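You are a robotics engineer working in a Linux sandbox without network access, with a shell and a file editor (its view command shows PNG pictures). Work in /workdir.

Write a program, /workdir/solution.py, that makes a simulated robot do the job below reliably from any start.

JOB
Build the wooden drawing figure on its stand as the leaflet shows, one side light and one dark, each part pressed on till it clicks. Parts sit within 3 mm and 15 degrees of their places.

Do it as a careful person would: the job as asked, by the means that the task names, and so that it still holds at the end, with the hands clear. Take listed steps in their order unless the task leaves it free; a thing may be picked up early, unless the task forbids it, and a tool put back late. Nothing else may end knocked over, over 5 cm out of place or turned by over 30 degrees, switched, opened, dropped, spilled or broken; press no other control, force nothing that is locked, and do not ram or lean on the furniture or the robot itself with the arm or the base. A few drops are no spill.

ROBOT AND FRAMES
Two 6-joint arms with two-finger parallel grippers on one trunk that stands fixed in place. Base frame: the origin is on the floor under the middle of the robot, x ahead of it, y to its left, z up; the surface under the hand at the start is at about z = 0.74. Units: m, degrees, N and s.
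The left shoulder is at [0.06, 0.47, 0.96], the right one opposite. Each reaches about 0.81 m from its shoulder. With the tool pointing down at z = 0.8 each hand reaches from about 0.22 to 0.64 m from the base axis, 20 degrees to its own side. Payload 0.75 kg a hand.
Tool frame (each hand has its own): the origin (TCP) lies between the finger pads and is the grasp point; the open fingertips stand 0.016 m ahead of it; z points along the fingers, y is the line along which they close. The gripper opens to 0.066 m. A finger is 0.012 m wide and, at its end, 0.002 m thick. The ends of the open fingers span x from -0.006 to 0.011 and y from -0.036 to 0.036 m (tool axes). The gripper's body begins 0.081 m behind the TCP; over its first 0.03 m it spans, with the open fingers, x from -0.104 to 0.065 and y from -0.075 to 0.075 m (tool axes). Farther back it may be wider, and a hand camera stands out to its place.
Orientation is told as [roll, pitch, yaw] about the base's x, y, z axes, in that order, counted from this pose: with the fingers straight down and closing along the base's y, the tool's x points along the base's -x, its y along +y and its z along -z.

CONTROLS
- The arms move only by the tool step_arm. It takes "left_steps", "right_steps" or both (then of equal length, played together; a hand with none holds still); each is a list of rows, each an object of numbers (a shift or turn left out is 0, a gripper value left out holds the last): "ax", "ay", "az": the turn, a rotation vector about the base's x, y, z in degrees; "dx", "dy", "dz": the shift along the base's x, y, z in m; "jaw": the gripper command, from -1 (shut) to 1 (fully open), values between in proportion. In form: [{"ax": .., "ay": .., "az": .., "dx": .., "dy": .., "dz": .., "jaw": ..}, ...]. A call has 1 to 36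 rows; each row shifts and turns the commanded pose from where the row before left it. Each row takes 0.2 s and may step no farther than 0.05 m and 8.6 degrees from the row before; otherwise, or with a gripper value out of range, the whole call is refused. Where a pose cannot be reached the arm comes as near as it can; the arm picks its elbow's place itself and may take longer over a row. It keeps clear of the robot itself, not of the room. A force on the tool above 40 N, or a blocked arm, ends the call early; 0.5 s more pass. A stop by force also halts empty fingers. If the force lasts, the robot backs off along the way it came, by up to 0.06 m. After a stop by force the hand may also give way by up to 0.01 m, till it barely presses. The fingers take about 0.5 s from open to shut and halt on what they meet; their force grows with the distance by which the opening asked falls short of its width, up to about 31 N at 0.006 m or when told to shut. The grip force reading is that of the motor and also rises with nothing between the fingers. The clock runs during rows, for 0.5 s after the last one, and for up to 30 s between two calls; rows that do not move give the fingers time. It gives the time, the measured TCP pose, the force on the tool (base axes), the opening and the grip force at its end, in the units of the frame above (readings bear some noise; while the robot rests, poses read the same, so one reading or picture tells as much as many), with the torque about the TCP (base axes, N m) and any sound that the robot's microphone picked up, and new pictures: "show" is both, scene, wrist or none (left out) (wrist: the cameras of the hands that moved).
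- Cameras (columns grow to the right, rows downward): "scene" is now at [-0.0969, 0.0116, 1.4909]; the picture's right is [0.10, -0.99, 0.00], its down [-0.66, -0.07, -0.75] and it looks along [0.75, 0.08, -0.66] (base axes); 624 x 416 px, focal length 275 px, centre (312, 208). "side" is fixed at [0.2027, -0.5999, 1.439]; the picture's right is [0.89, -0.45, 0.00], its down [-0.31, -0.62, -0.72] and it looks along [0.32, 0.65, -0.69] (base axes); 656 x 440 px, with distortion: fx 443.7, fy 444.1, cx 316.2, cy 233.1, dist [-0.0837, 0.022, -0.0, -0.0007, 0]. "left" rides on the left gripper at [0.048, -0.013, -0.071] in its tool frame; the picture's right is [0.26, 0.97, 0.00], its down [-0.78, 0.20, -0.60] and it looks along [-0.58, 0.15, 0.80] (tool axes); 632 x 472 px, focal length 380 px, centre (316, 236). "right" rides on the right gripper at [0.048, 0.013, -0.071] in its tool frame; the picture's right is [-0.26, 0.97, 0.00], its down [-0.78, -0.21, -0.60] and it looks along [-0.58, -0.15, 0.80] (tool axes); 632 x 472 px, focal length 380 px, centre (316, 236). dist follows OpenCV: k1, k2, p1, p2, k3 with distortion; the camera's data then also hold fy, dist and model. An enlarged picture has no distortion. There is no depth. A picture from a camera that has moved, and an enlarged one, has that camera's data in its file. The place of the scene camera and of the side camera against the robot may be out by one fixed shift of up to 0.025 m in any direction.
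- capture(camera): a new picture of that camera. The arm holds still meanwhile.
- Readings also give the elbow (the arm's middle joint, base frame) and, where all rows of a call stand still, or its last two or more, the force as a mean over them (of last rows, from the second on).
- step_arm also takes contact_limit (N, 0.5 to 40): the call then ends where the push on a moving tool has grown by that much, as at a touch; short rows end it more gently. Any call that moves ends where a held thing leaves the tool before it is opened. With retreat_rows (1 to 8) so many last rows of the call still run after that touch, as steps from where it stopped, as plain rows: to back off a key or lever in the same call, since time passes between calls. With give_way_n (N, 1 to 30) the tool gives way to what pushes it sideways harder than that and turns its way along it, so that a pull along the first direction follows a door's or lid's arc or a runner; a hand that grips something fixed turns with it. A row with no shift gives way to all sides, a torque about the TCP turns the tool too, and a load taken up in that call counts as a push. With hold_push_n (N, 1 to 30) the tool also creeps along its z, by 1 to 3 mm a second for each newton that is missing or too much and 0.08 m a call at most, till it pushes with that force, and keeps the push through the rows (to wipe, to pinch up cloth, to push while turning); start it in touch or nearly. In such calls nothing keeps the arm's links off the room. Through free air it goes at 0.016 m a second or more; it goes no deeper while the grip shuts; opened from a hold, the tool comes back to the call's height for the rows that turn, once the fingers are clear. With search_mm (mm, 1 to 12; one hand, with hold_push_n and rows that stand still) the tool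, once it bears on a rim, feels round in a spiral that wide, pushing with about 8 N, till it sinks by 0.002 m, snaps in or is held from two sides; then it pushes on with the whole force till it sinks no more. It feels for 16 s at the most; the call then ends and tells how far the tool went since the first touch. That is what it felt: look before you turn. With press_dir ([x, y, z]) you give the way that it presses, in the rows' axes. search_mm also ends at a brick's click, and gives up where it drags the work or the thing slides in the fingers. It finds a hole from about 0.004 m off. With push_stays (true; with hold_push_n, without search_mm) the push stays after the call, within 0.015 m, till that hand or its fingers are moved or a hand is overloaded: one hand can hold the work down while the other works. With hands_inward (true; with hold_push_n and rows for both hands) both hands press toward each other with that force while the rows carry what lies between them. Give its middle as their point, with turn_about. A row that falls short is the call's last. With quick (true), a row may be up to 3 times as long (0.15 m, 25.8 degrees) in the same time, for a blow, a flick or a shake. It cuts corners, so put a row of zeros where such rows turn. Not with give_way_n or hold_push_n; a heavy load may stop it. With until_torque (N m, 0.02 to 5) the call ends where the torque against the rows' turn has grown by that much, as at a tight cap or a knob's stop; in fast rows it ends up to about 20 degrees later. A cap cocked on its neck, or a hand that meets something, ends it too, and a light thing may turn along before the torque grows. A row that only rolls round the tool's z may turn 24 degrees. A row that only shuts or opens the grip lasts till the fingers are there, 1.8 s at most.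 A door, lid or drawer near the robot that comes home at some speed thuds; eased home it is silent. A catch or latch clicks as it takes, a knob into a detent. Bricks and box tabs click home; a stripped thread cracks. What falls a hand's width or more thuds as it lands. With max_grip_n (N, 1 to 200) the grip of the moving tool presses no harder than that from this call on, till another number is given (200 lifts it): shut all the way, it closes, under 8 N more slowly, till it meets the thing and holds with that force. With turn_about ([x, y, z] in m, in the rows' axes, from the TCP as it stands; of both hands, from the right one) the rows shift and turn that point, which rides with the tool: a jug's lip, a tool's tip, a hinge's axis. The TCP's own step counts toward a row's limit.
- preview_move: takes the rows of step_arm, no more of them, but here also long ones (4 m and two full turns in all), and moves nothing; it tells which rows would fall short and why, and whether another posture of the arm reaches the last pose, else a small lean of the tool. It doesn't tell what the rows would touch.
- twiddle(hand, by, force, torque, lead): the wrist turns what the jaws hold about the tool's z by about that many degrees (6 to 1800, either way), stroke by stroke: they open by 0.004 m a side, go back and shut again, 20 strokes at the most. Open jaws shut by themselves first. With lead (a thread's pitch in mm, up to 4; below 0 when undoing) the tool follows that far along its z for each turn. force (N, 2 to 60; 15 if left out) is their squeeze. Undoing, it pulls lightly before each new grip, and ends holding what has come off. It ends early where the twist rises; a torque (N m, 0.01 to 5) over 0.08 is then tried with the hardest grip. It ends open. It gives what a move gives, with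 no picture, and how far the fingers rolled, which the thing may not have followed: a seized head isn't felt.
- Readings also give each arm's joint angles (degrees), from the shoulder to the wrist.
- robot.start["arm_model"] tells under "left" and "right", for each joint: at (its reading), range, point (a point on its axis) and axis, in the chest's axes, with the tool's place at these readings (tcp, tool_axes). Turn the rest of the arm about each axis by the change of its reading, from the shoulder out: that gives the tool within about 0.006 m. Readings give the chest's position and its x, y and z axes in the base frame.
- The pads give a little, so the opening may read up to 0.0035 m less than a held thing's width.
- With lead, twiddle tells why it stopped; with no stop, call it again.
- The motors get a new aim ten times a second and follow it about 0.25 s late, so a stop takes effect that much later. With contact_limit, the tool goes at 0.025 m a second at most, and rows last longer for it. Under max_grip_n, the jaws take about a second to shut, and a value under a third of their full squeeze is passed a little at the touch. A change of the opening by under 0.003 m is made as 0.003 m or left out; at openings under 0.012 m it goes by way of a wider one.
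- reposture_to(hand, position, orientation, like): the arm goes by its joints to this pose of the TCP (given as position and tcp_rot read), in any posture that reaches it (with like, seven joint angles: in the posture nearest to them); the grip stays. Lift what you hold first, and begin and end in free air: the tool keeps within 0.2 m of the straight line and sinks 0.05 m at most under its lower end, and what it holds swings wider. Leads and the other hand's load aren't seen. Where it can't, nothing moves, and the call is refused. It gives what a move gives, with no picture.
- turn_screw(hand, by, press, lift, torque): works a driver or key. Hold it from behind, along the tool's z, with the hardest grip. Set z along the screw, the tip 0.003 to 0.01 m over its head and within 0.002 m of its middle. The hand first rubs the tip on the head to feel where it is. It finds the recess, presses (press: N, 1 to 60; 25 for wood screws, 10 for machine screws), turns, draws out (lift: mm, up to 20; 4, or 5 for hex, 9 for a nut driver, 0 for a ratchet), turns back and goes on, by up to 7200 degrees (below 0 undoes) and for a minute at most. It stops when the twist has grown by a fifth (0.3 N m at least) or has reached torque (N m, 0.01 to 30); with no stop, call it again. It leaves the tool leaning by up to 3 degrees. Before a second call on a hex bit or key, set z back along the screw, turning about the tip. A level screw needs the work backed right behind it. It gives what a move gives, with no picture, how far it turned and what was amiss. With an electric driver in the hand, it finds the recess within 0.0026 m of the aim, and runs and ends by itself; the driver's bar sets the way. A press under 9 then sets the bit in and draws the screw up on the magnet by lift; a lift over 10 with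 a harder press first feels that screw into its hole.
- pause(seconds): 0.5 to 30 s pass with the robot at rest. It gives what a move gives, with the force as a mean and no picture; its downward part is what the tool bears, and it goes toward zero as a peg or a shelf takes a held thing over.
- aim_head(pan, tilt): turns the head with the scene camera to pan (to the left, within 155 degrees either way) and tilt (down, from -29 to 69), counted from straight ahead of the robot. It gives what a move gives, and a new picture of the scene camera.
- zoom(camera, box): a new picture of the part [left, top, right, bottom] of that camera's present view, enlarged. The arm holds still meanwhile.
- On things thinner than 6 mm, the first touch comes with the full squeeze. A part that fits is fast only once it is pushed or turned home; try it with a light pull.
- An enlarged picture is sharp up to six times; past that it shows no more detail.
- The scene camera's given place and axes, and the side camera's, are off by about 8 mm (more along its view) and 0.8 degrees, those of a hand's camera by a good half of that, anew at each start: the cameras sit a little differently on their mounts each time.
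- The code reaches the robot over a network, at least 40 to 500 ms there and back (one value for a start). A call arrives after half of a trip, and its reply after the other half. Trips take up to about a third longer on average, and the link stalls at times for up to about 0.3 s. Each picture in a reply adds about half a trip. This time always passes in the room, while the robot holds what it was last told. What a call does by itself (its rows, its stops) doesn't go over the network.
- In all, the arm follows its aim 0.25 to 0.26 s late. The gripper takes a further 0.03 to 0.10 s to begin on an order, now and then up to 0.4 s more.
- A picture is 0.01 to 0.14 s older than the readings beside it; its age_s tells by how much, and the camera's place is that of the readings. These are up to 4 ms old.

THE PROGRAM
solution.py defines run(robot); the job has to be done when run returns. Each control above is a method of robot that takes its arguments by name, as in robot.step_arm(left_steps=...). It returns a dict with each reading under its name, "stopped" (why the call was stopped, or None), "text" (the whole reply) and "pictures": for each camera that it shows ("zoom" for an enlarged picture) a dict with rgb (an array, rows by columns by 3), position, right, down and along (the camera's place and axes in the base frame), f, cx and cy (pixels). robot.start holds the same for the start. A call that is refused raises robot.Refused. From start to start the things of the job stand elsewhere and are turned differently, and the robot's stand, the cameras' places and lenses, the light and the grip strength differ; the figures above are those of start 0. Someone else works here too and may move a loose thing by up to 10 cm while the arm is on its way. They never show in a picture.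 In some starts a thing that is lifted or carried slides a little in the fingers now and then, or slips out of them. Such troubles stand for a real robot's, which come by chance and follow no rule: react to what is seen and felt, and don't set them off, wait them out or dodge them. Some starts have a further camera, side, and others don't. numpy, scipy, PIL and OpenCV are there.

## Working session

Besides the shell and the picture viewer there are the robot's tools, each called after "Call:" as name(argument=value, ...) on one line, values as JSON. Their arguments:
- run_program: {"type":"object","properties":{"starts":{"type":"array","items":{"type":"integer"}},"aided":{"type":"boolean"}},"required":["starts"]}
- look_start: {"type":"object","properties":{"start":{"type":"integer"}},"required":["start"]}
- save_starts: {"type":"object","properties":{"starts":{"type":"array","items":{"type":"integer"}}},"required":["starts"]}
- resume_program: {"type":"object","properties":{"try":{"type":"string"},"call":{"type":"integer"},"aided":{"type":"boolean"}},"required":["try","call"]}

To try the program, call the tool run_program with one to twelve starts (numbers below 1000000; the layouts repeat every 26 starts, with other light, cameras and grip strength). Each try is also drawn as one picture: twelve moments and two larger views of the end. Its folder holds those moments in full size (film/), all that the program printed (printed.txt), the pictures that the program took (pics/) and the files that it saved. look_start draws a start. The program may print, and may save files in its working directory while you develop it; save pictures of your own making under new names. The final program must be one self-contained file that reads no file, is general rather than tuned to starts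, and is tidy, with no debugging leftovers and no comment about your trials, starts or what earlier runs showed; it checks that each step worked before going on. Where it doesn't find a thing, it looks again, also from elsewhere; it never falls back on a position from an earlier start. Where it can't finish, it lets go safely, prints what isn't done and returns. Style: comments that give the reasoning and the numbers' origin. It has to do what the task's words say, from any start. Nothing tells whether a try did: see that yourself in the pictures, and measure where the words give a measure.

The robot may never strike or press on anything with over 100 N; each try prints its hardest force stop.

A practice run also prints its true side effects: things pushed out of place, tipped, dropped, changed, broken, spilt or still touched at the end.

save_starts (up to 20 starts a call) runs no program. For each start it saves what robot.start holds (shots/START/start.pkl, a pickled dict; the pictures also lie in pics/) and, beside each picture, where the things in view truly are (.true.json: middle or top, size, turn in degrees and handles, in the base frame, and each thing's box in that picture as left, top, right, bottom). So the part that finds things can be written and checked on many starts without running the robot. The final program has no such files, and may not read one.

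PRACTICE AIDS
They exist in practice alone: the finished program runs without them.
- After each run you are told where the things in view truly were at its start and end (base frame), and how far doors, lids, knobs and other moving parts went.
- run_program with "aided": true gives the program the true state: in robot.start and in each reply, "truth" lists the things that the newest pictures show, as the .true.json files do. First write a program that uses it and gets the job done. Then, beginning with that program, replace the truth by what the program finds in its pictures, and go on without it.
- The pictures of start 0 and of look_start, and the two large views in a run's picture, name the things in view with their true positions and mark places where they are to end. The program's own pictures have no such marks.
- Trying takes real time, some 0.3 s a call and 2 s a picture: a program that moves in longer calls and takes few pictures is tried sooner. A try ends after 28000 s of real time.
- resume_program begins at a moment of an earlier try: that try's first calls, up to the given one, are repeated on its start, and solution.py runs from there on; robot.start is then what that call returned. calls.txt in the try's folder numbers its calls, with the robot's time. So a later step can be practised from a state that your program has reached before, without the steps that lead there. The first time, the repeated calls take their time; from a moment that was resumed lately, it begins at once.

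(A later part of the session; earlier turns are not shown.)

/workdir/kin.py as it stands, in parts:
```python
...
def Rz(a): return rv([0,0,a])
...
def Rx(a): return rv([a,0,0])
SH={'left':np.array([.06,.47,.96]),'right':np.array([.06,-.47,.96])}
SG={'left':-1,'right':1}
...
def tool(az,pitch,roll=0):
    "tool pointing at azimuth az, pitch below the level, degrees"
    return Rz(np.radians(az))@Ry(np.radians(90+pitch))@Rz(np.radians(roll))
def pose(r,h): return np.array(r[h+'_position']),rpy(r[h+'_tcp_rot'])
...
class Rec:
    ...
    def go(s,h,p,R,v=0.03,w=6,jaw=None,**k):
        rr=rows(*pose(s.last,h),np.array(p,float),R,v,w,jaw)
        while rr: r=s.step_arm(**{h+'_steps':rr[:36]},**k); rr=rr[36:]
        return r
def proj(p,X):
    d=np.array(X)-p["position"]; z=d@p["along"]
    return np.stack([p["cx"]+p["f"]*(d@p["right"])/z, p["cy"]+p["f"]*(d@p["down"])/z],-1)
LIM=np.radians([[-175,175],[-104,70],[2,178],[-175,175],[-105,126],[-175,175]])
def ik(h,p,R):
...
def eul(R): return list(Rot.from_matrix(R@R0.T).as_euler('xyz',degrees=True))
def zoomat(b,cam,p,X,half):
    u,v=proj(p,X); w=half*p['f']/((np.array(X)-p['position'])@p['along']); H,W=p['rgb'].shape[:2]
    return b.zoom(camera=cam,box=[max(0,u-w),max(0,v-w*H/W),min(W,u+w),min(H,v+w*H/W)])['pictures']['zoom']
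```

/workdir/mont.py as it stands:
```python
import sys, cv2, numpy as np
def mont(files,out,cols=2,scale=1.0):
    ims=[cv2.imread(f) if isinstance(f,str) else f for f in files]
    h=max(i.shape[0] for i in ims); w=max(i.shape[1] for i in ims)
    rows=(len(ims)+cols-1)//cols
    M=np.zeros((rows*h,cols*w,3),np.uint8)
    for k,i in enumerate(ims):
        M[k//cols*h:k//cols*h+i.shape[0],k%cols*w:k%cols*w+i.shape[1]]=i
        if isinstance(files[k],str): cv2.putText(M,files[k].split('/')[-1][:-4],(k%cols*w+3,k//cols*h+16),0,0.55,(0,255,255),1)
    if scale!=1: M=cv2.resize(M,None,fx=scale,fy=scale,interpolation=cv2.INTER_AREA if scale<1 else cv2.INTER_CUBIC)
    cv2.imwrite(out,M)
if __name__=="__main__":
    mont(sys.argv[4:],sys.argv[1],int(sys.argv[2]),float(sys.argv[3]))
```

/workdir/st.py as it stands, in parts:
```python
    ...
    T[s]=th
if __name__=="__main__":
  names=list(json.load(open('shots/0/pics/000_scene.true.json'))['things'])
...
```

Call:
run_program(starts=[4])

```text
start 4: the program ran to its end; ended at 79 s after 59 calls; force stops 0; side effects: none; picture: runs/008_start4/film.png
truly, at the start (base frame, m): weighted figure stand middle [0.462, 0.07, 0.83], turned -90.0 degrees; light foot middle [0.348, 0.091, 0.758], turned -30.0 degrees; light shin middle [0.276, 0.313, 0.749], turned 112.0 degrees; light thigh middle [0.461, 0.21, 0.759], turned 131.0 degrees; dark foot middle [0.364, -0.023, 0.758], turned -10.0 degrees; dark shin middle [0.358, -0.073, 0.757], turned 19.0 degrees; dark thigh middle [0.324, -0.189, 0.759], turned 162.0 degrees; hips middle [0.562, 0.096, 0.764], turned 89.0 degrees; chest middle [0.442, -0.283, 0.755], turned 171.0 degrees; head middle [0.527, 0.29, 0.772], turned -90.0 degrees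; light upper arm middle [0.587, 0.017, 0.748], turned -50.0 degrees; light forearm middle [0.412, 0.322, 0.755], turned -14.0 degrees; light hand middle [0.349, 0.346, 0.755], turned 24.0 degrees; dark upper arm middle [0.428, -0.046, 0.757], turned -46.0 degrees; dark forearm middle [0.467, -0.099, 0.755], turned -2.0 degrees; dark hand middle [0.61, 0.095, 0.746], turned 132.0 degrees
truly, at the end (base frame, m): weighted figure stand middle [0.462, 0.07, 0.83], turned -90.0 degrees; light foot middle [0.348, 0.091, 0.758], turned -30.0 degrees; light shin middle [0.276, 0.313, 0.749], turned 112.0 degrees; light thigh middle [0.461, 0.21, 0.759], turned 131.0 degrees; dark foot middle [0.364, -0.023, 0.758], turned -10.0 degrees; dark shin middle [0.358, -0.073, 0.757], turned 19.0 degrees; dark thigh middle [0.324, -0.189, 0.759], turned 162.0 degrees; hips middle [0.562, 0.096, 0.764], turned 89.0 degrees; chest middle [0.442, -0.283, 0.755], turned 171.0 degrees; head middle [0.527, 0.29, 0.772], turned -90.0 degrees; light upper arm middle [0.587, 0.017, 0.748], turned -50.0 degrees; light forearm middle [0.412, 0.322, 0.755], turned -14.0 degrees; light hand middle [0.349, 0.346, 0.755], turned 24.0 degrees; dark upper arm middle [0.428, -0.046, 0.757], turned -46.0 degrees; dark forearm middle [0.467, -0.099, 0.755], turned -2.0 degrees; dark hand middle [0.61, 0.095, 0.746], turned 132.0 degrees
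9, 2.5, 46.9, -11.9] 1.0
[0. 0. 0.] [0. 0. 0.] [1.4, -0.9, 0.2] [29.7, -0.3, 0.0, 124.9, 2.5, 46.9, -11.9] 1.0
[0.  0.  0.1] [0. 0. 0.] [1.2, -1.3, -0.8] [29.7, -0.3, 0.0, 124.9, 2.5, 46.9, -11.9] 1.0
tiny5
[0. 0. 0.] [0. 0. 0.] [0.6, -0.2, 0.0] [29.7, -0.3, 0.0, 124.9, 2.5, 46.9, -11.9] 1.7
[0. 0. 0.] [0. 0. 0.] [1.1, 0.1, 0.1] [29.7, -0.3, 0.0, 124.9, 2.5, 46.9, -11.9] 1.8
[-0.1  0.   0. ] [0. 0. 0.] [0.6, -0.2, 0.1] [29.7, -0.4, 0.0, 124.9, 2.5, 46.9, -11.9] 1.8
[0. 0. 0.] [0. 0. 0.] [1.0, 0.0, -0.1] [29.7, -0.4, 0.0, 124.9, 2.5, 46.9, -11.9] 1.8
[0.  0.1 0. ] [0. 0. 0.] [1.1, -0.1, -1.1] [29.7, -0.4, 0.0, 124.9, 2.5, 46.9, -11.9] 1.7
.2mm
[-0.6  1.  -0.8] [0.2 0.2 0. ] [5.9, -4.3, -2.6] [29.6, -0.4, 0.0, 124.9, 2.5, 47.2, -12.0] 1.0
[0.  0.3 0. ] [ 0.  -0.  -0.1] [3.6, -4.6, -2.8] [29.5, -0.4, 0.0, 125.0, 2.5, 47.2, -12.1] 1.0
[0.  0.1 0.1] [0. 0. 0.] [4.1, -3.4, -2.4] [29.5, -0.4, 0.0, 125.0, 2.5, 47.2, -12.1] 1.0
[0. 0. 0.] [-0.   0.   0.1] [3.6, -3.2, -3.2] [29.5, -0.4, 0.0, 125.0, 2.5, 47.2, -12.1] 0.9
[0.2 0.8 0.5] [ 0.  -0.  -0.1] [1.5, -1.8, -2.6] [29.4, -0.4, 0.0, 125.0, 2.5, 47.2, -12.2] 1.0
tinyrot
[0.1 0.  0. ] [0. 0. 0.] [1.0, -2.1, -2.9] [29.4, -0.4, 0.0, 125.0, 2.5, 47.2, -12.2] 1.0
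[0.  0.1 0.1] [0. 0. 0.] [2.8, -1.9, -3.2] [29.3, -0.4, 0.0, 125.0, 2.5, 47.2, -12.3] 1.0
[0. 0. 0.] [0. 0. 0.] [2.6, -3.0, -2.9] [29.3, -0.4, 0.0, 125.0, 2.5, 47.2, -12.3] 1.0
[0.  0.  0.1] [0. 0. 0.] [2.3, -2.7, -2.7] [29.3, -0.5, 0.0, 125.0, 2.5, 47.2, -12.3] 0.9
[0.  0.1 0. ] [0. 0. 0.] [3.1, -2.0, -2.6] [29.3, -0.5, 0.0, 125.0, 2.5, 47.2, -12.3] 1.0
therenback
[0.  0.  0.1] [0. 0. 0.] [2.5, -2.7, -1.7] [29.3, -0.5, 0.0, 125.0, 2.5, 47.2, -12.3] 1.2
[0. 0. 0.] [0. 0. 0.] [3.0, -2.9, -1.2] [29.3, -0.5, 0.0, 125.0, 2.5, 47.2, -12.3] 1.1
[0.1 0.1 0.1] [0. 0. 0.] [2.4, -2.4, -1.0] [29.3, -0.5, 0.0, 125.0, 2.5, 47.2, -12.3] 1.2
[0. 0. 0.] [0. 0. 0.] [1.5, -1.0, -0.4] [29.3, -0.5, 0.0, 125.0, 2.5, 47.2, -12.3] 1.2
[0.  0.  0.1] [-0.1 -0.1 -0. ] [0.8, -1.8, -1.0] [29.3, -0.5, 0.0, 125.0, 2.5, 47.2, -12.3] 1.2
contact
[0.2 0.2 0. ] [0. 0. 0.] [-2.1, 0.6, -1.1] [29.3, -0.5, 0.0, 125.0, 2.5, 47.2, -12.3] 1.2
[0.1 0.  0. ] [0. 0. 0.] [0.1, -1.1, -1.2] [29.3, -0.5, 0.0, 125.0, 2.5, 47.2, -12.3] 1.1
[0.  0.  0.1] [0. 0. 0.] [-0.3, -0.9, -1.3] [29.3, -0.5, 0.0, 125.0, 2.5, 47.2, -12.3] 1.2
[0.1 0.  0. ] [0. 0. 0.] [0.9, -0.7, -1.3] [29.3, -0.5, 0.0, 125.0, 2.5, 47.2, -12.3] 1.2
[ 0.  -0.1  0.1] [0. 0. 0.] [1.5, -2.7, -1.5] [29.3, -0.5, 0.0, 124.9, 2.5, 47.2, -12.3] 1.1
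```

```bash
cd /workdir; P=runs/008_start4/pics; ls $P/*.png | tr '\n' ' '; Z=($(ls $P/*zoom.png)); python3 mont.py v/a.png 3 0.9 ${Z[0]} ${Z[4]} ${Z[8]} ${Z[1]} ${Z[5]} ${Z[9]} ${Z[3]} ${Z[7]} ${Z[11]}; L=($(ls $P/*left.png)); python3 mont.py v/b.png 3 0.8 ${L[@]:1}; head -5 runs/008_start4/printed.txt
```

```text
runs/008_start4/pics/000_left.png runs/008_start4/pics/000_right.png runs/008_start4/pics/000_scene.png runs/008_start4/pics/000_side.png runs/008_start4/pics/002_scene.png runs/008_start4/pics/005_zoom.png runs/008_start4/pics/007_zoom.png runs/008_start4/pics/009_zoom.png runs/008_start4/pics/010_zoom.png runs/008_start4/pics/014_zoom.png runs/008_start4/pics/015_zoom.png runs/008_start4/pics/017_zoom.png runs/008_start4/pics/019_zoom.png runs/008_start4/pics/023_zoom.png runs/008_start4/pics/024_zoom.png runs/008_start4/pics/026_zoom.png runs/008_start4/pics/027_zoom.png runs/008_start4/pics/030_left.png runs/008_start4/pics/031_left.png runs/008_start4/pics/032_left.png runs/008_start4/pics/034_left.png runs/008_start4/pics/035_left.png 1 0.0659
0.3 0.0428
-0.2 0.0259
-0.5 0.0169
-1 0.0
```

View /workdir/v/a.png

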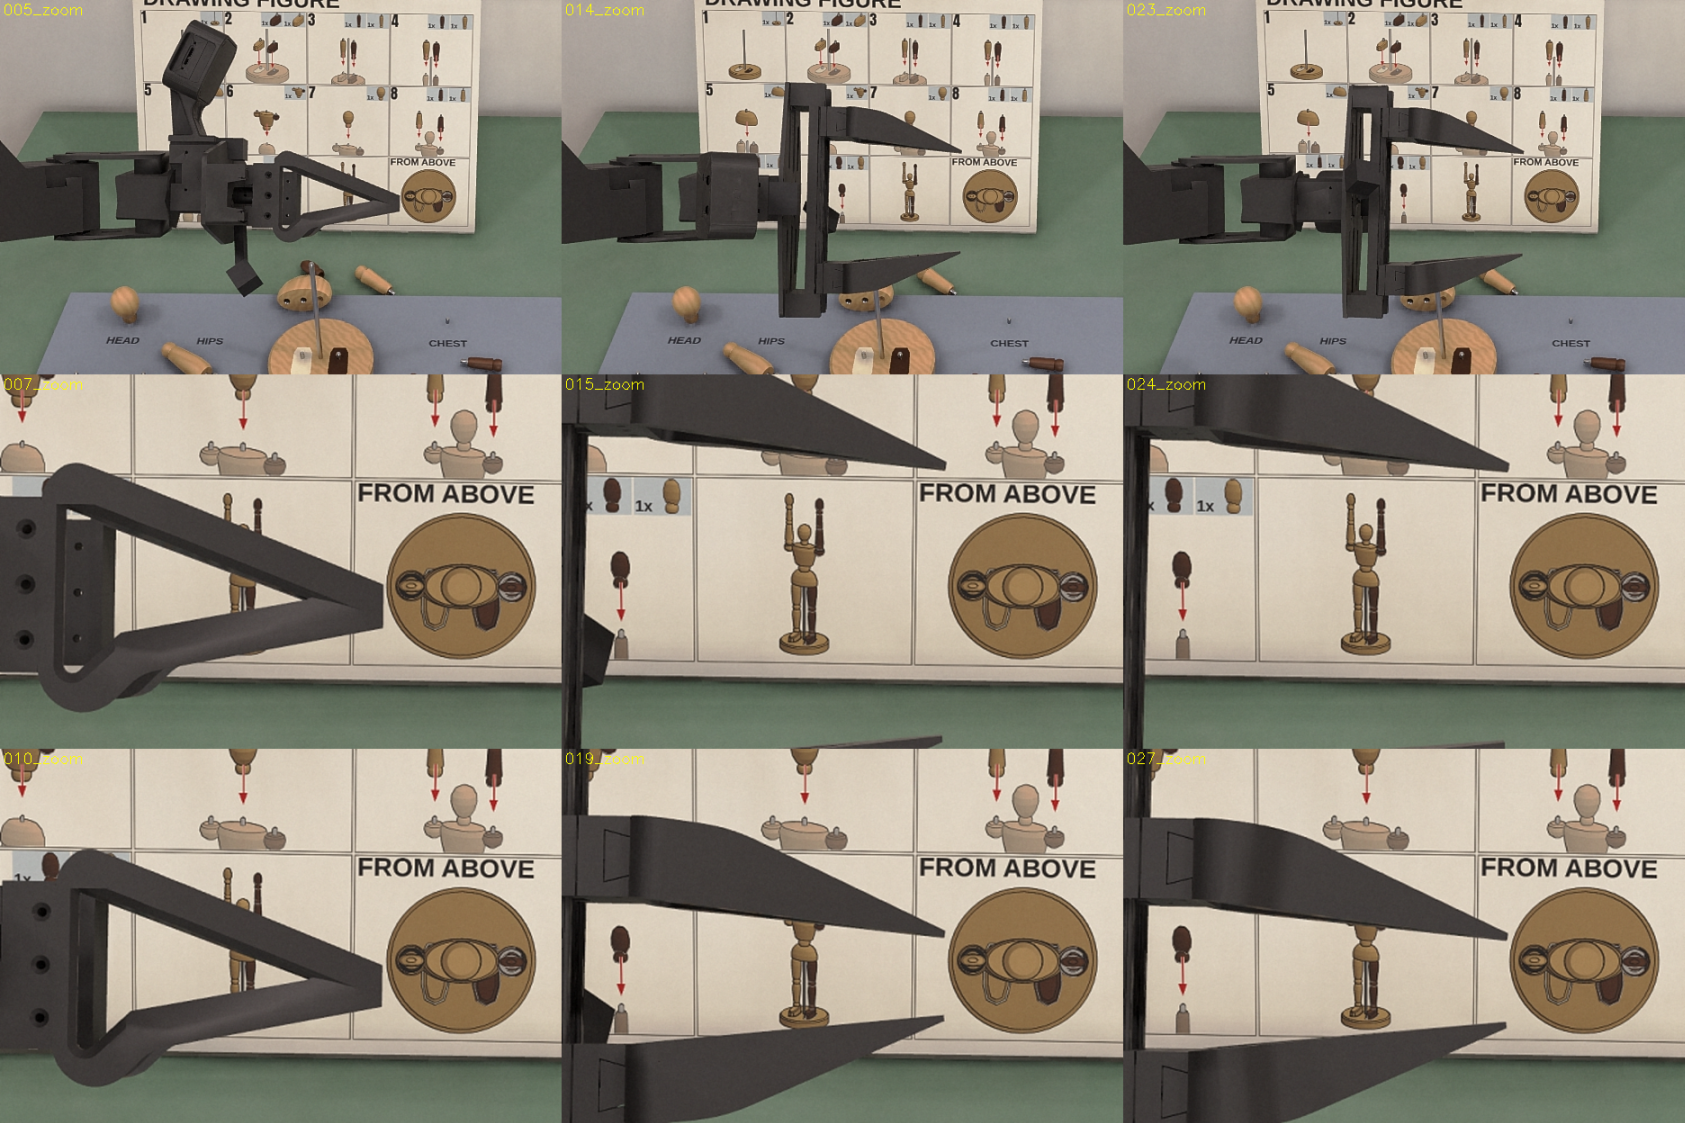

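View /workdir/v/b.png

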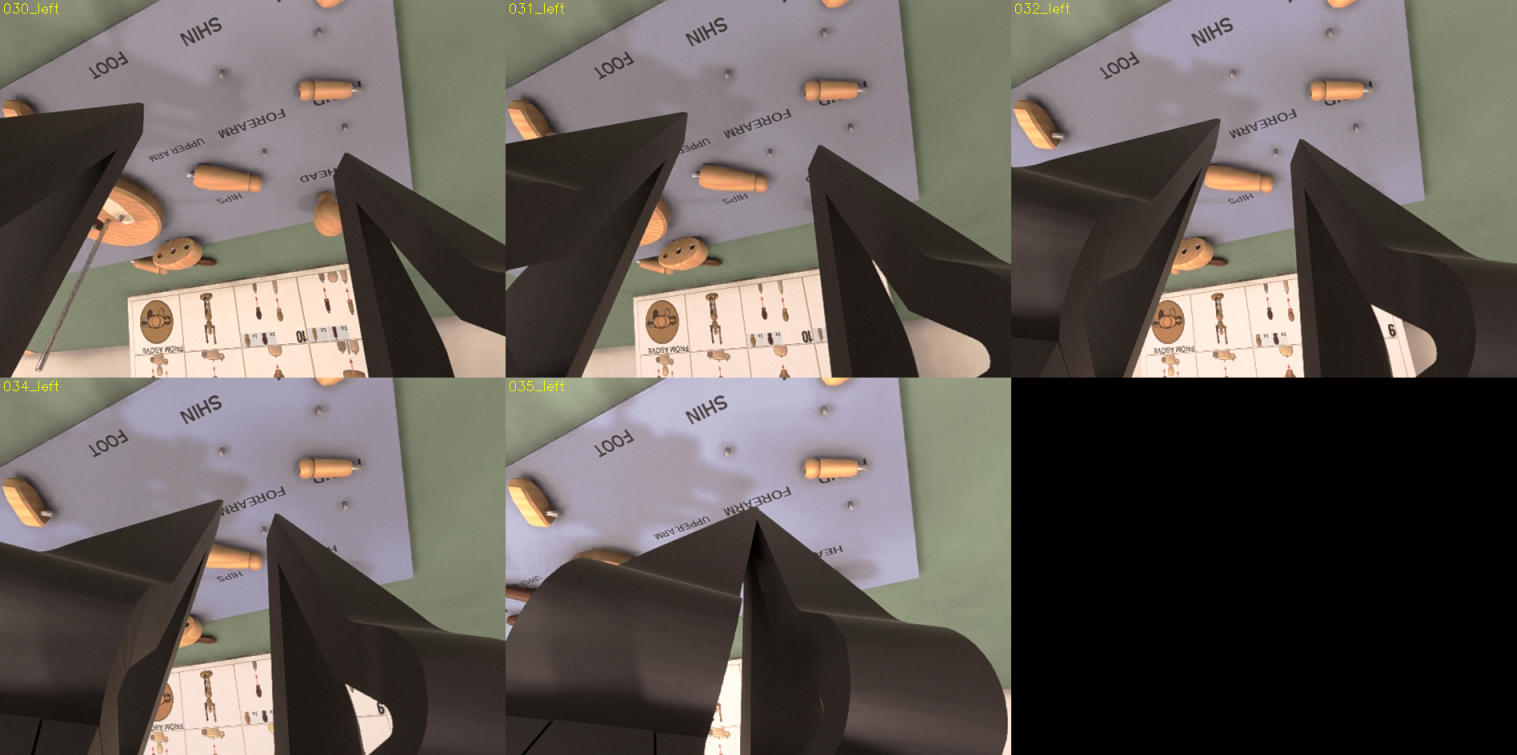

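```bash
cd /workdir; cat >> kin.py <<'EOF'
def mount(h):
    s=-SG[h]
    M=np.array([[.256*s,.9667,0],[-.7757,.2053*s,-.5968],[-.5769,.153*s,.8024]]).T
    U,_,V=np.linalg.svd(M); return np.array([.048,-.0127*s,-.0712]),U@V
def frame(z,x):
    z=np.array(z,float)/np.linalg.norm(z); x=np.array(x,float)-z*(z@x); x/=np.linalg.norm(x); return np.c_[x,np.cross(z,x),z]
def view_pose(h,X,d,dist,q0):
    t,M=mount(h); best=None; d=np.array(d,float)/np.linalg.norm(d)
    for a in np.radians(np.arange(0,360,10)):
        C=frame(d,[.3,.9,.1])@Rz(a)@Rx(-.12); R=C@M.T; p=np.array(X)-d*dist-R@t
        low=min((p+R@v)[2] for v in ([0,.04,.016],[0,-.04,.016],[-.12,0,-.1],[.067,0,-.08],[0,.075,-.08],[0,-.075,-.08]))
        for q in ik(h,p,R):
            if (q<LIM[:,0]+.1).any() or (q>LIM[:,1]-.1).any() or low<.79 or q[2]<.5: continue
            c=np.abs(q-q0).sum()
            if best is None or c<best[0]: best=(c,p,R,q)
    return best
EOF
cat > e4.py <<'EOF'
def run(robot):
    b=Rec(robot); T={}
    p=b.aim_head(pan=0,tilt=50)
    for r in (robot.start,p):
        tr=r['truth']; tr=tr['things'] if isinstance(tr,dict) else tr
        for t in tr: T[t['name']]=t
    print(T['head'])
    b.go('right',[.2,-.45,1.1],tool(0,90)); b.go('left',[.2,.45,1.1],tool(0,90))
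    out=[]
    for h in ('left','right'):
      for n,t in T.items():
        X=np.array(t['centre'])
        if (X[1]>0)!=(h=='left'): continue
        dist=.2; views=[[0,0,-1]]
        if 'stand' in n: X[2]=.77; dist=.3; views=[[0,0,-1],[.7,0,-.7],[0,-np.sign(X[1]),-.5]]
        if n=='head': views=[[0,-1,-.4],[1,0,-.4],[0,0,-1]]
        if n in('hips','chest') or 'foot' in n or 'hand' in n:
            a=np.radians(t['yaw']); views+=[[np.cos(a+k*np.pi/2),np.sin(a+k*np.pi/2),-.7] for k in range(4)]
        for d in views:
            v=view_pose(h,X,d,dist,np.radians([30,0,110,0,60,0]))
            if v is None: continue
            # keep away from the rod
            S=np.array(T['weighted figure stand']['centre'])
            if min(np.hypot(*(v[1]-v[2][:,2]*k-S)[:2]) if (v[1]-v[2][:,2]*k)[2]<.98 else 1 for k in (0,.1,.2))<.12 and 'stand' not in n: continue
            try:
                p0,R_=pose(b.last,h); b.go(h,[p0[0]*.9,p0[1]*.9+.047*-SG[h],1.05],R_)
                b.reposture_to(hand=h,position=list(np.r_[v[1][:2]*.9+SH[h][:2]*.1,1.05]),orientation=eul(v[2]),like=list(np.insert(np.degrees(v[3]),2,0)))
            except robot.Refused as e: print(n,'refused'); continue
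            r=b.go(h,v[1],v[2],show='wrist'); pc=r['pictures'][h]
            z=zoomat(b,h,pc,X,max(t['size'][:2]+[t['size'][2]*.7])*.65+.03)
            out.append((n,h,d,t,pc,z,{k:r[k] for k in r if k.startswith(h)}))
      b.go(h,pose(b.last,h)[0]*[.8,1,0]+[0,0,1.05],pose(b.last,h)[1]); b.reposture_to(hand=h,position=[.2,.45*-SG[h],1.1],orientation=[0,0,0])
    pickle.dump(out,open('views.pkl','wb'))
EOF
cat kin.py e4.py > solution.py
```

```text
(no output)
```

Call:
run_program(starts=[13,18], aided=true)

```text
start 13: the program ran to its end; ended at 264 s after 145 calls; force stops 0; side effects: none; picture: runs/009_start13/film.png
truly, at the start (base frame, m): weighted figure stand middle [0.596, 0.168, 0.826], turned -29.0 degrees; light foot middle [0.293, 0.08, 0.749], turned -48.0 degrees; light shin middle [0.363, 0.315, 0.757], turned 178.0 degrees; light thigh middle [0.523, 0.335, 0.759], turned 48.0 degrees; dark foot middle [0.345, -0.058, 0.758], turned 110.0 degrees; dark shin middle [0.44, 0.0, 0.757], turned -58.0 degrees; dark thigh middle [0.35, -0.265, 0.75], turned 166.0 degrees; hips middle [0.365, 0.081, 0.764], turned 86.0 degrees; chest middle [0.56, -0.211, 0.763], turned -107.0 degrees; head middle [0.527, 0.29, 0.772], turned -90.0 degrees; light upper arm middle [0.454, 0.416, 0.748], turned -22.0 degrees; light forearm middle [0.434, 0.21, 0.755], turned 12.0 degrees; light hand middle [0.606, 0.295, 0.746], turned 133.0 degrees; dark upper arm middle [0.449, -0.144, 0.757], turned 42.0 degrees; dark forearm middle [0.426, -0.085, 0.755], turned 6.0 degrees; dark hand middle [0.426, -0.277, 0.746], turned 177.0 degrees
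truly, at the end (base frame, m): weighted figure stand middle [0.596, 0.168, 0.826], turned -29.0 degrees; light foot middle [0.293, 0.08, 0.749], turned -48.0 degrees; light shin middle [0.363, 0.315, 0.757], turned 178.0 degrees; light thigh middle [0.523, 0.335, 0.759], turned 48.0 degrees; dark foot middle [0.345, -0.058, 0.758], turned 110.0 degrees; dark shin middle [0.44, 0.0, 0.757], turned -58.0 degrees; dark thigh middle [0.35, -0.265, 0.75], turned 166.0 degrees; hips middle [0.365, 0.081, 0.764], turned 86.0 degrees; chest middle [0.56, -0.211, 0.763], turned -107.0 degrees; head middle [0.527, 0.29, 0.772], turned -90.0 degrees; light upper arm middle [0.454, 0.416, 0.748], turned -22.0 degrees; light forearm middle [0.434, 0.21, 0.755], turned 12.0 degrees; light hand middle [0.606, 0.295, 0.746], turned 133.0 degrees; dark upper arm middle [0.449, -0.144, 0.757], turned 42.0 degrees; dark forearm middle [0.426, -0.085, 0.755], turned 6.0 degrees; dark hand middle [0.426, -0.277, 0.746], turned 177.0 degrees
{'name': 'head', 'centre': [0.527, 0.29, 0.772], 'size': [0.03, 0.03, 0.046], 'yaw': -90.0, 'tilt': 0, 'foot_top_z': [0.749, 0.795]}
dark hand refused

start 18: the program ran to its end; ended at 268 s after 139 calls; force stops 0; side effects: none; picture: runs/009_start18/film.png
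truly, at the start (base frame, m): weighted figure stand middle [0.533, 0.087, 0.83], turned -2.0 degrees; light foot middle [0.402, 0.402, 0.749], turned 103.0 degrees; light shin middle [0.424, 0.31, 0.757], turned -85.0 degrees; light thigh middle [0.6, 0.248, 0.75], turned -70.0 degrees; dark foot middle [0.332, -0.02, 0.758], turned 53.0 degrees; dark shin middle [0.391, -0.119, 0.757], turned -6.0 degrees; dark thigh middle [0.494, -0.254, 0.754], turned -162.0 degrees; hips middle [0.359, 0.101, 0.764], turned 75.0 degrees; chest middle [0.556, 0.185, 0.764], turned 162.0 degrees; head middle [0.527, 0.29, 0.772], turned -90.0 degrees; light upper arm middle [0.623, -0.038, 0.748], turned -160.0 degrees; light forearm middle [0.593, 0.36, 0.746], turned 14.0 degrees; light hand middle [0.599, 0.299, 0.746], turned -11.0 degrees; dark upper arm middle [0.44, -0.061, 0.757], turned -21.0 degrees; dark forearm middle [0.342, -0.112, 0.755], turned 6.0 degrees; dark hand middle [0.56, -0.009, 0.754], turned -79.0 degrees
truly, at the end (base frame, m): weighted figure stand middle [0.533, 0.087, 0.83], turned -2.0 degrees; light foot middle [0.402, 0.402, 0.749], turned 103.0 degrees; light shin middle [0.424, 0.31, 0.757], turned -85.0 degrees; light thigh middle [0.6, 0.248, 0.75], turned -70.0 degrees; dark foot middle [0.332, -0.02, 0.758], turned 53.0 degrees; dark shin middle [0.391, -0.119, 0.757], turned -6.0 degrees; dark thigh middle [0.494, -0.254, 0.754], turned -162.0 degrees; hips middle [0.359, 0.101, 0.764], turned 75.0 degrees; chest middle [0.556, 0.185, 0.764], turned 162.0 degrees; head middle [0.527, 0.29, 0.772], turned -90.0 degrees; light upper arm middle [0.623, -0.038, 0.748], turned -160.0 degrees; light forearm middle [0.593, 0.36, 0.746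], turned 14.0 degrees; light hand middle [0.599, 0.299, 0.746], turned -11.0 degrees; dark upper arm middle [0.44, -0.061, 0.757], turned -21.0 degrees; dark forearm middle [0.342, -0.112, 0.755], turned 6.0 degrees; dark hand middle [0.56, -0.009, 0.754], turned -79.0 degrees
{'name': 'head', 'centre': [0.527, 0.29, 0.772], 'size': [0.03, 0.03, 0.046], 'yaw': -90.0, 'tilt': 0, 'foot_top_z': [0.749, 0.795]}
```

```bash
cd /workdir; cat > a4.py <<'EOF'
from kin import *; from mont import mont; import cv2
ims=[]
for st in (13,18):
    o=pickle.load(open(f'runs/009_start{st}/views.pkl','rb'))
    for i,(n,h,d,t,pc,z,r) in enumerate(o):
        im=z['rgb'][:,:,::-1].copy(); cv2.putText(im,f'{st}:{i} {n}',(5,35),0,1.3,(0,255,255),2); ims.append(im)
mont(ims,'v/a.png',8,0.36)
EOF
python3 a4.py
```

```text
(no output)
```

View /workdir/v/a.png

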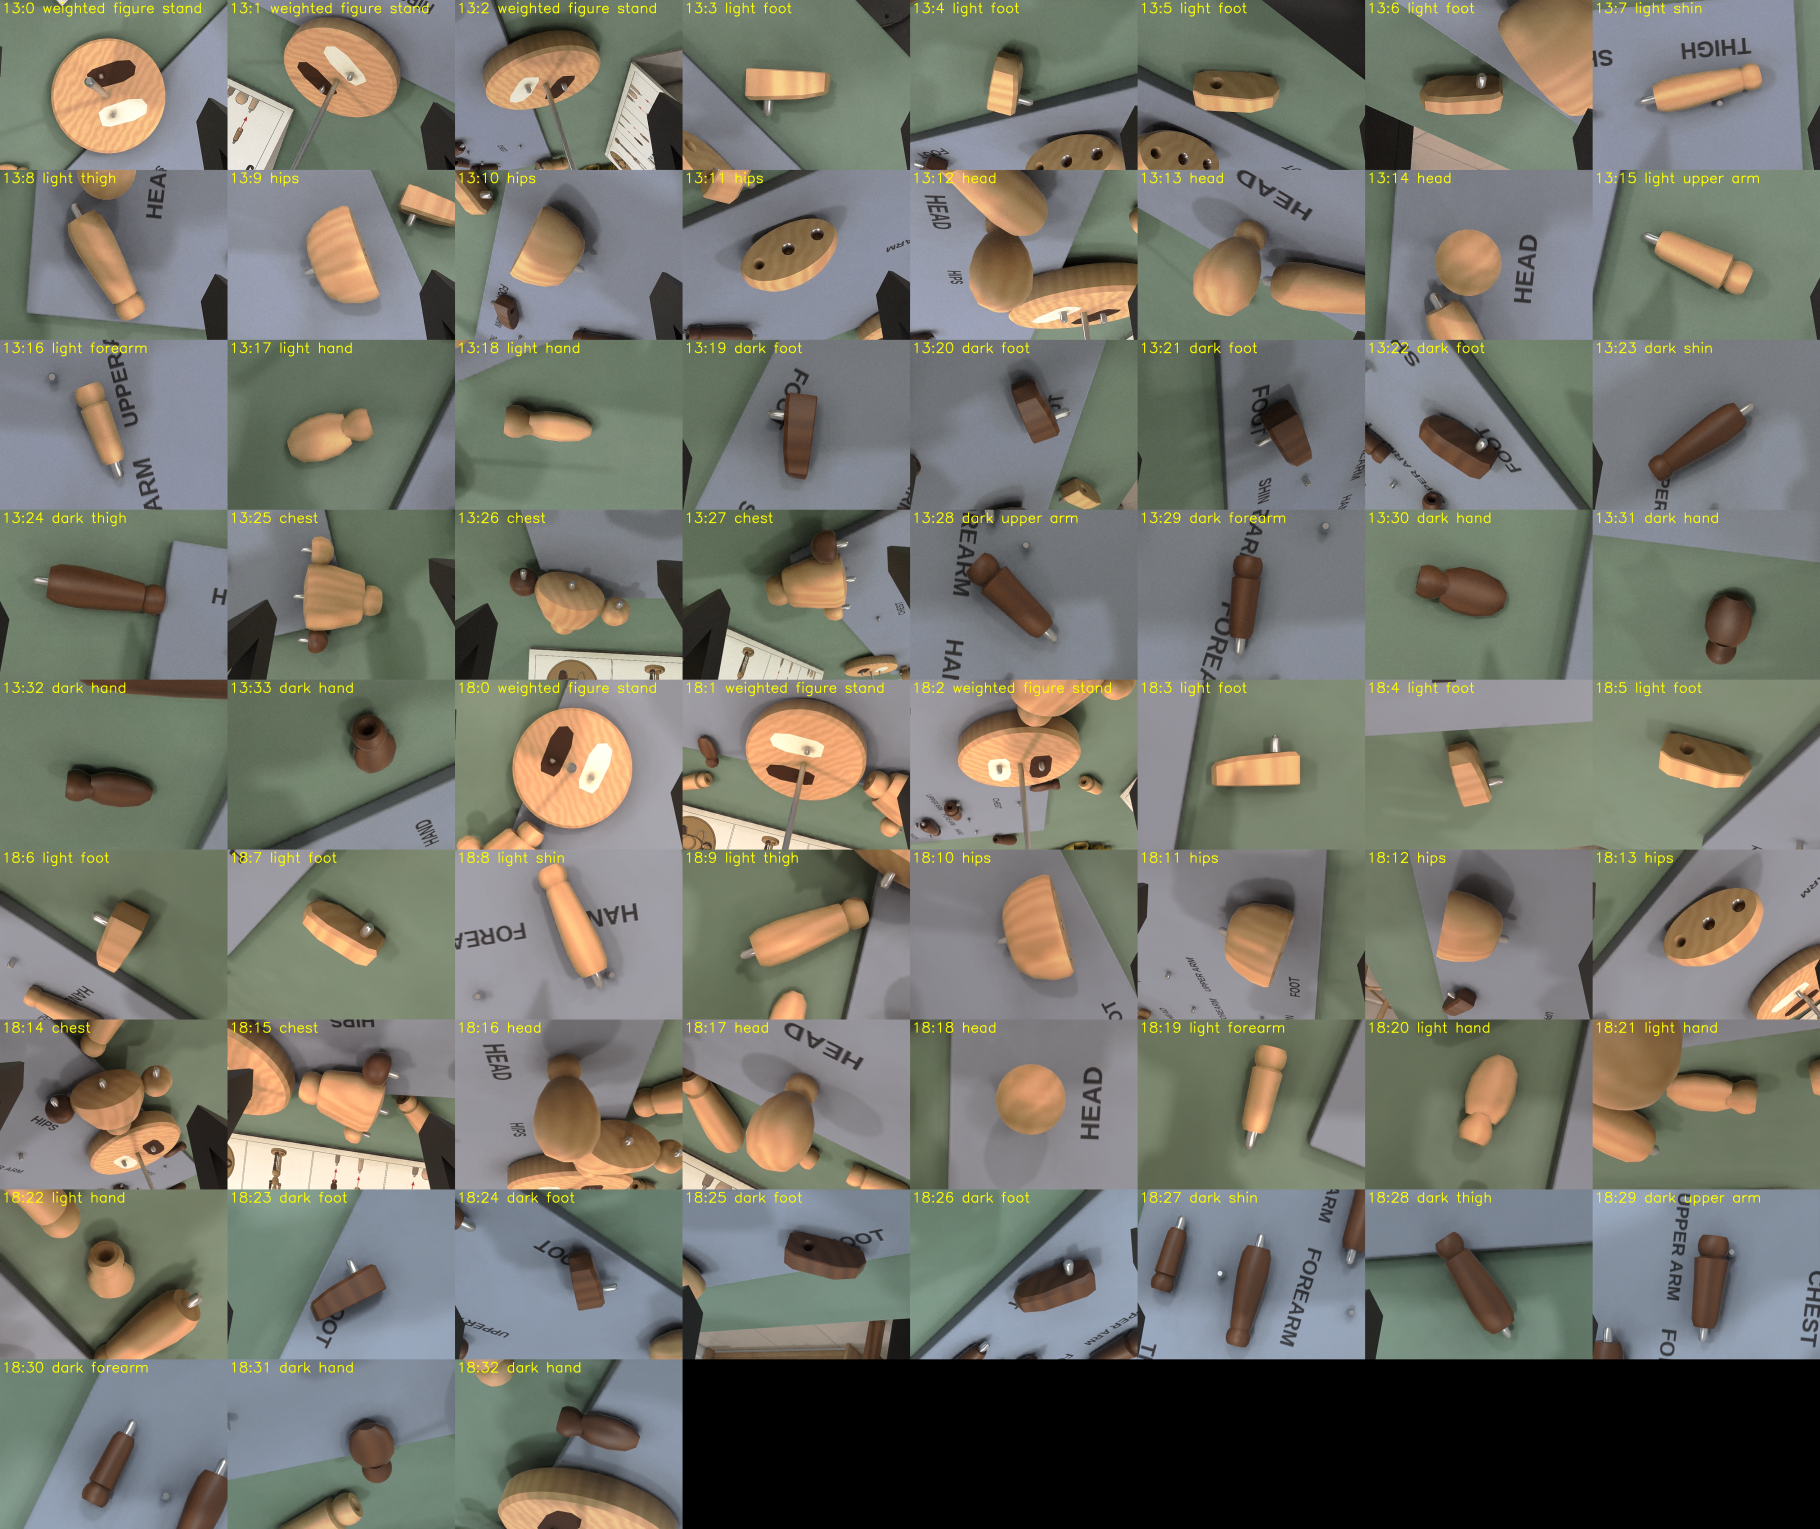

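```bash
cd /workdir; cat > a5.py <<'EOF'
from kin import *; from mont import mont; import cv2
V={st:pickle.load(open(f'runs/009_start{st}/views.pkl','rb')) for st in (13,18)}
def rect(st,i,W=44,H=16,s=10):
    n,h,d,t,pc,z,r=V[st][i]; im=z['rgb'].astype(np.float32)
    m=((im[...,0]-im[...,1])/(im.sum(2)+10)>.06).astype(np.uint8); k,L,S,C=cv2.connectedComponentsWithStats(m)
    j=1+np.argmin([np.hypot(*(C[a]-[316,236]))+1e4*(S[a,4]<2000) for a in range(1,k)])
    v,u=np.nonzero(L==j); D=z['along']+np.outer((u-z['cx'])/z['f'],z['right'])+np.outer((v-z['cy'])/z['f'],z['down'])
    X=z['position']+D*((t['centre'][2]-z['position'][2])/D[:,2])[:,None]; c=X.mean(0)
    e=np.linalg.eigh(np.cov((X-c)[:,:2].T))[1][:,1]; e=np.r_[e,0]; f=np.cross(e,[0,0,1])
    a,b=np.meshgrid(np.arange(-W*s,W*s)/s/1000,np.arange(-H*s,H*s)/s/1000)
    uv=proj(z,c+a[...,None]*e+b[...,None]*f).astype(np.float32)
    o=cv2.remap(z['rgb'][:,:,::-1],uv[...,0],uv[...,1],cv2.INTER_CUBIC).copy()
    if 'dark' in n: o=np.clip(o*1.7,0,255).astype(np.uint8)
    g=o.copy()
    for x in range(-W//5*5,W,5): cv2.line(g,((x+W)*s,0),((x+W)*s,999),(255,255,255),1); cv2.putText(o,str(x),((x+W)*s+2,12),0,.4,(0,255,255))
    for y in range(-H//5*5,H,5): cv2.line(g,(0,(y+H)*s),(1999,(y+H)*s),(255,255,255),1)
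    o=cv2.addWeighted(o,.7,g,.3,0); cv2.putText(o,n+str(t['size']),(5,2*H*s-8),0,.6,(0,255,255))
    return o
if __name__=="__main__":
  mont([rect(*a) for a in ((13,7),(13,24),(13,15),(13,16),(13,30),(18,3),(13,0),(18,0))][:6]+[rect(13,32),rect(13,5)],'v/a.png',2)
  mont([rect(13,9,44,30),rect(13,25,55,44,8),rect(18,0,60,40,7),rect(18,16,44,30)],'v/b.png',2)
EOF
python3 a5.py
```

```text
(no output)
```

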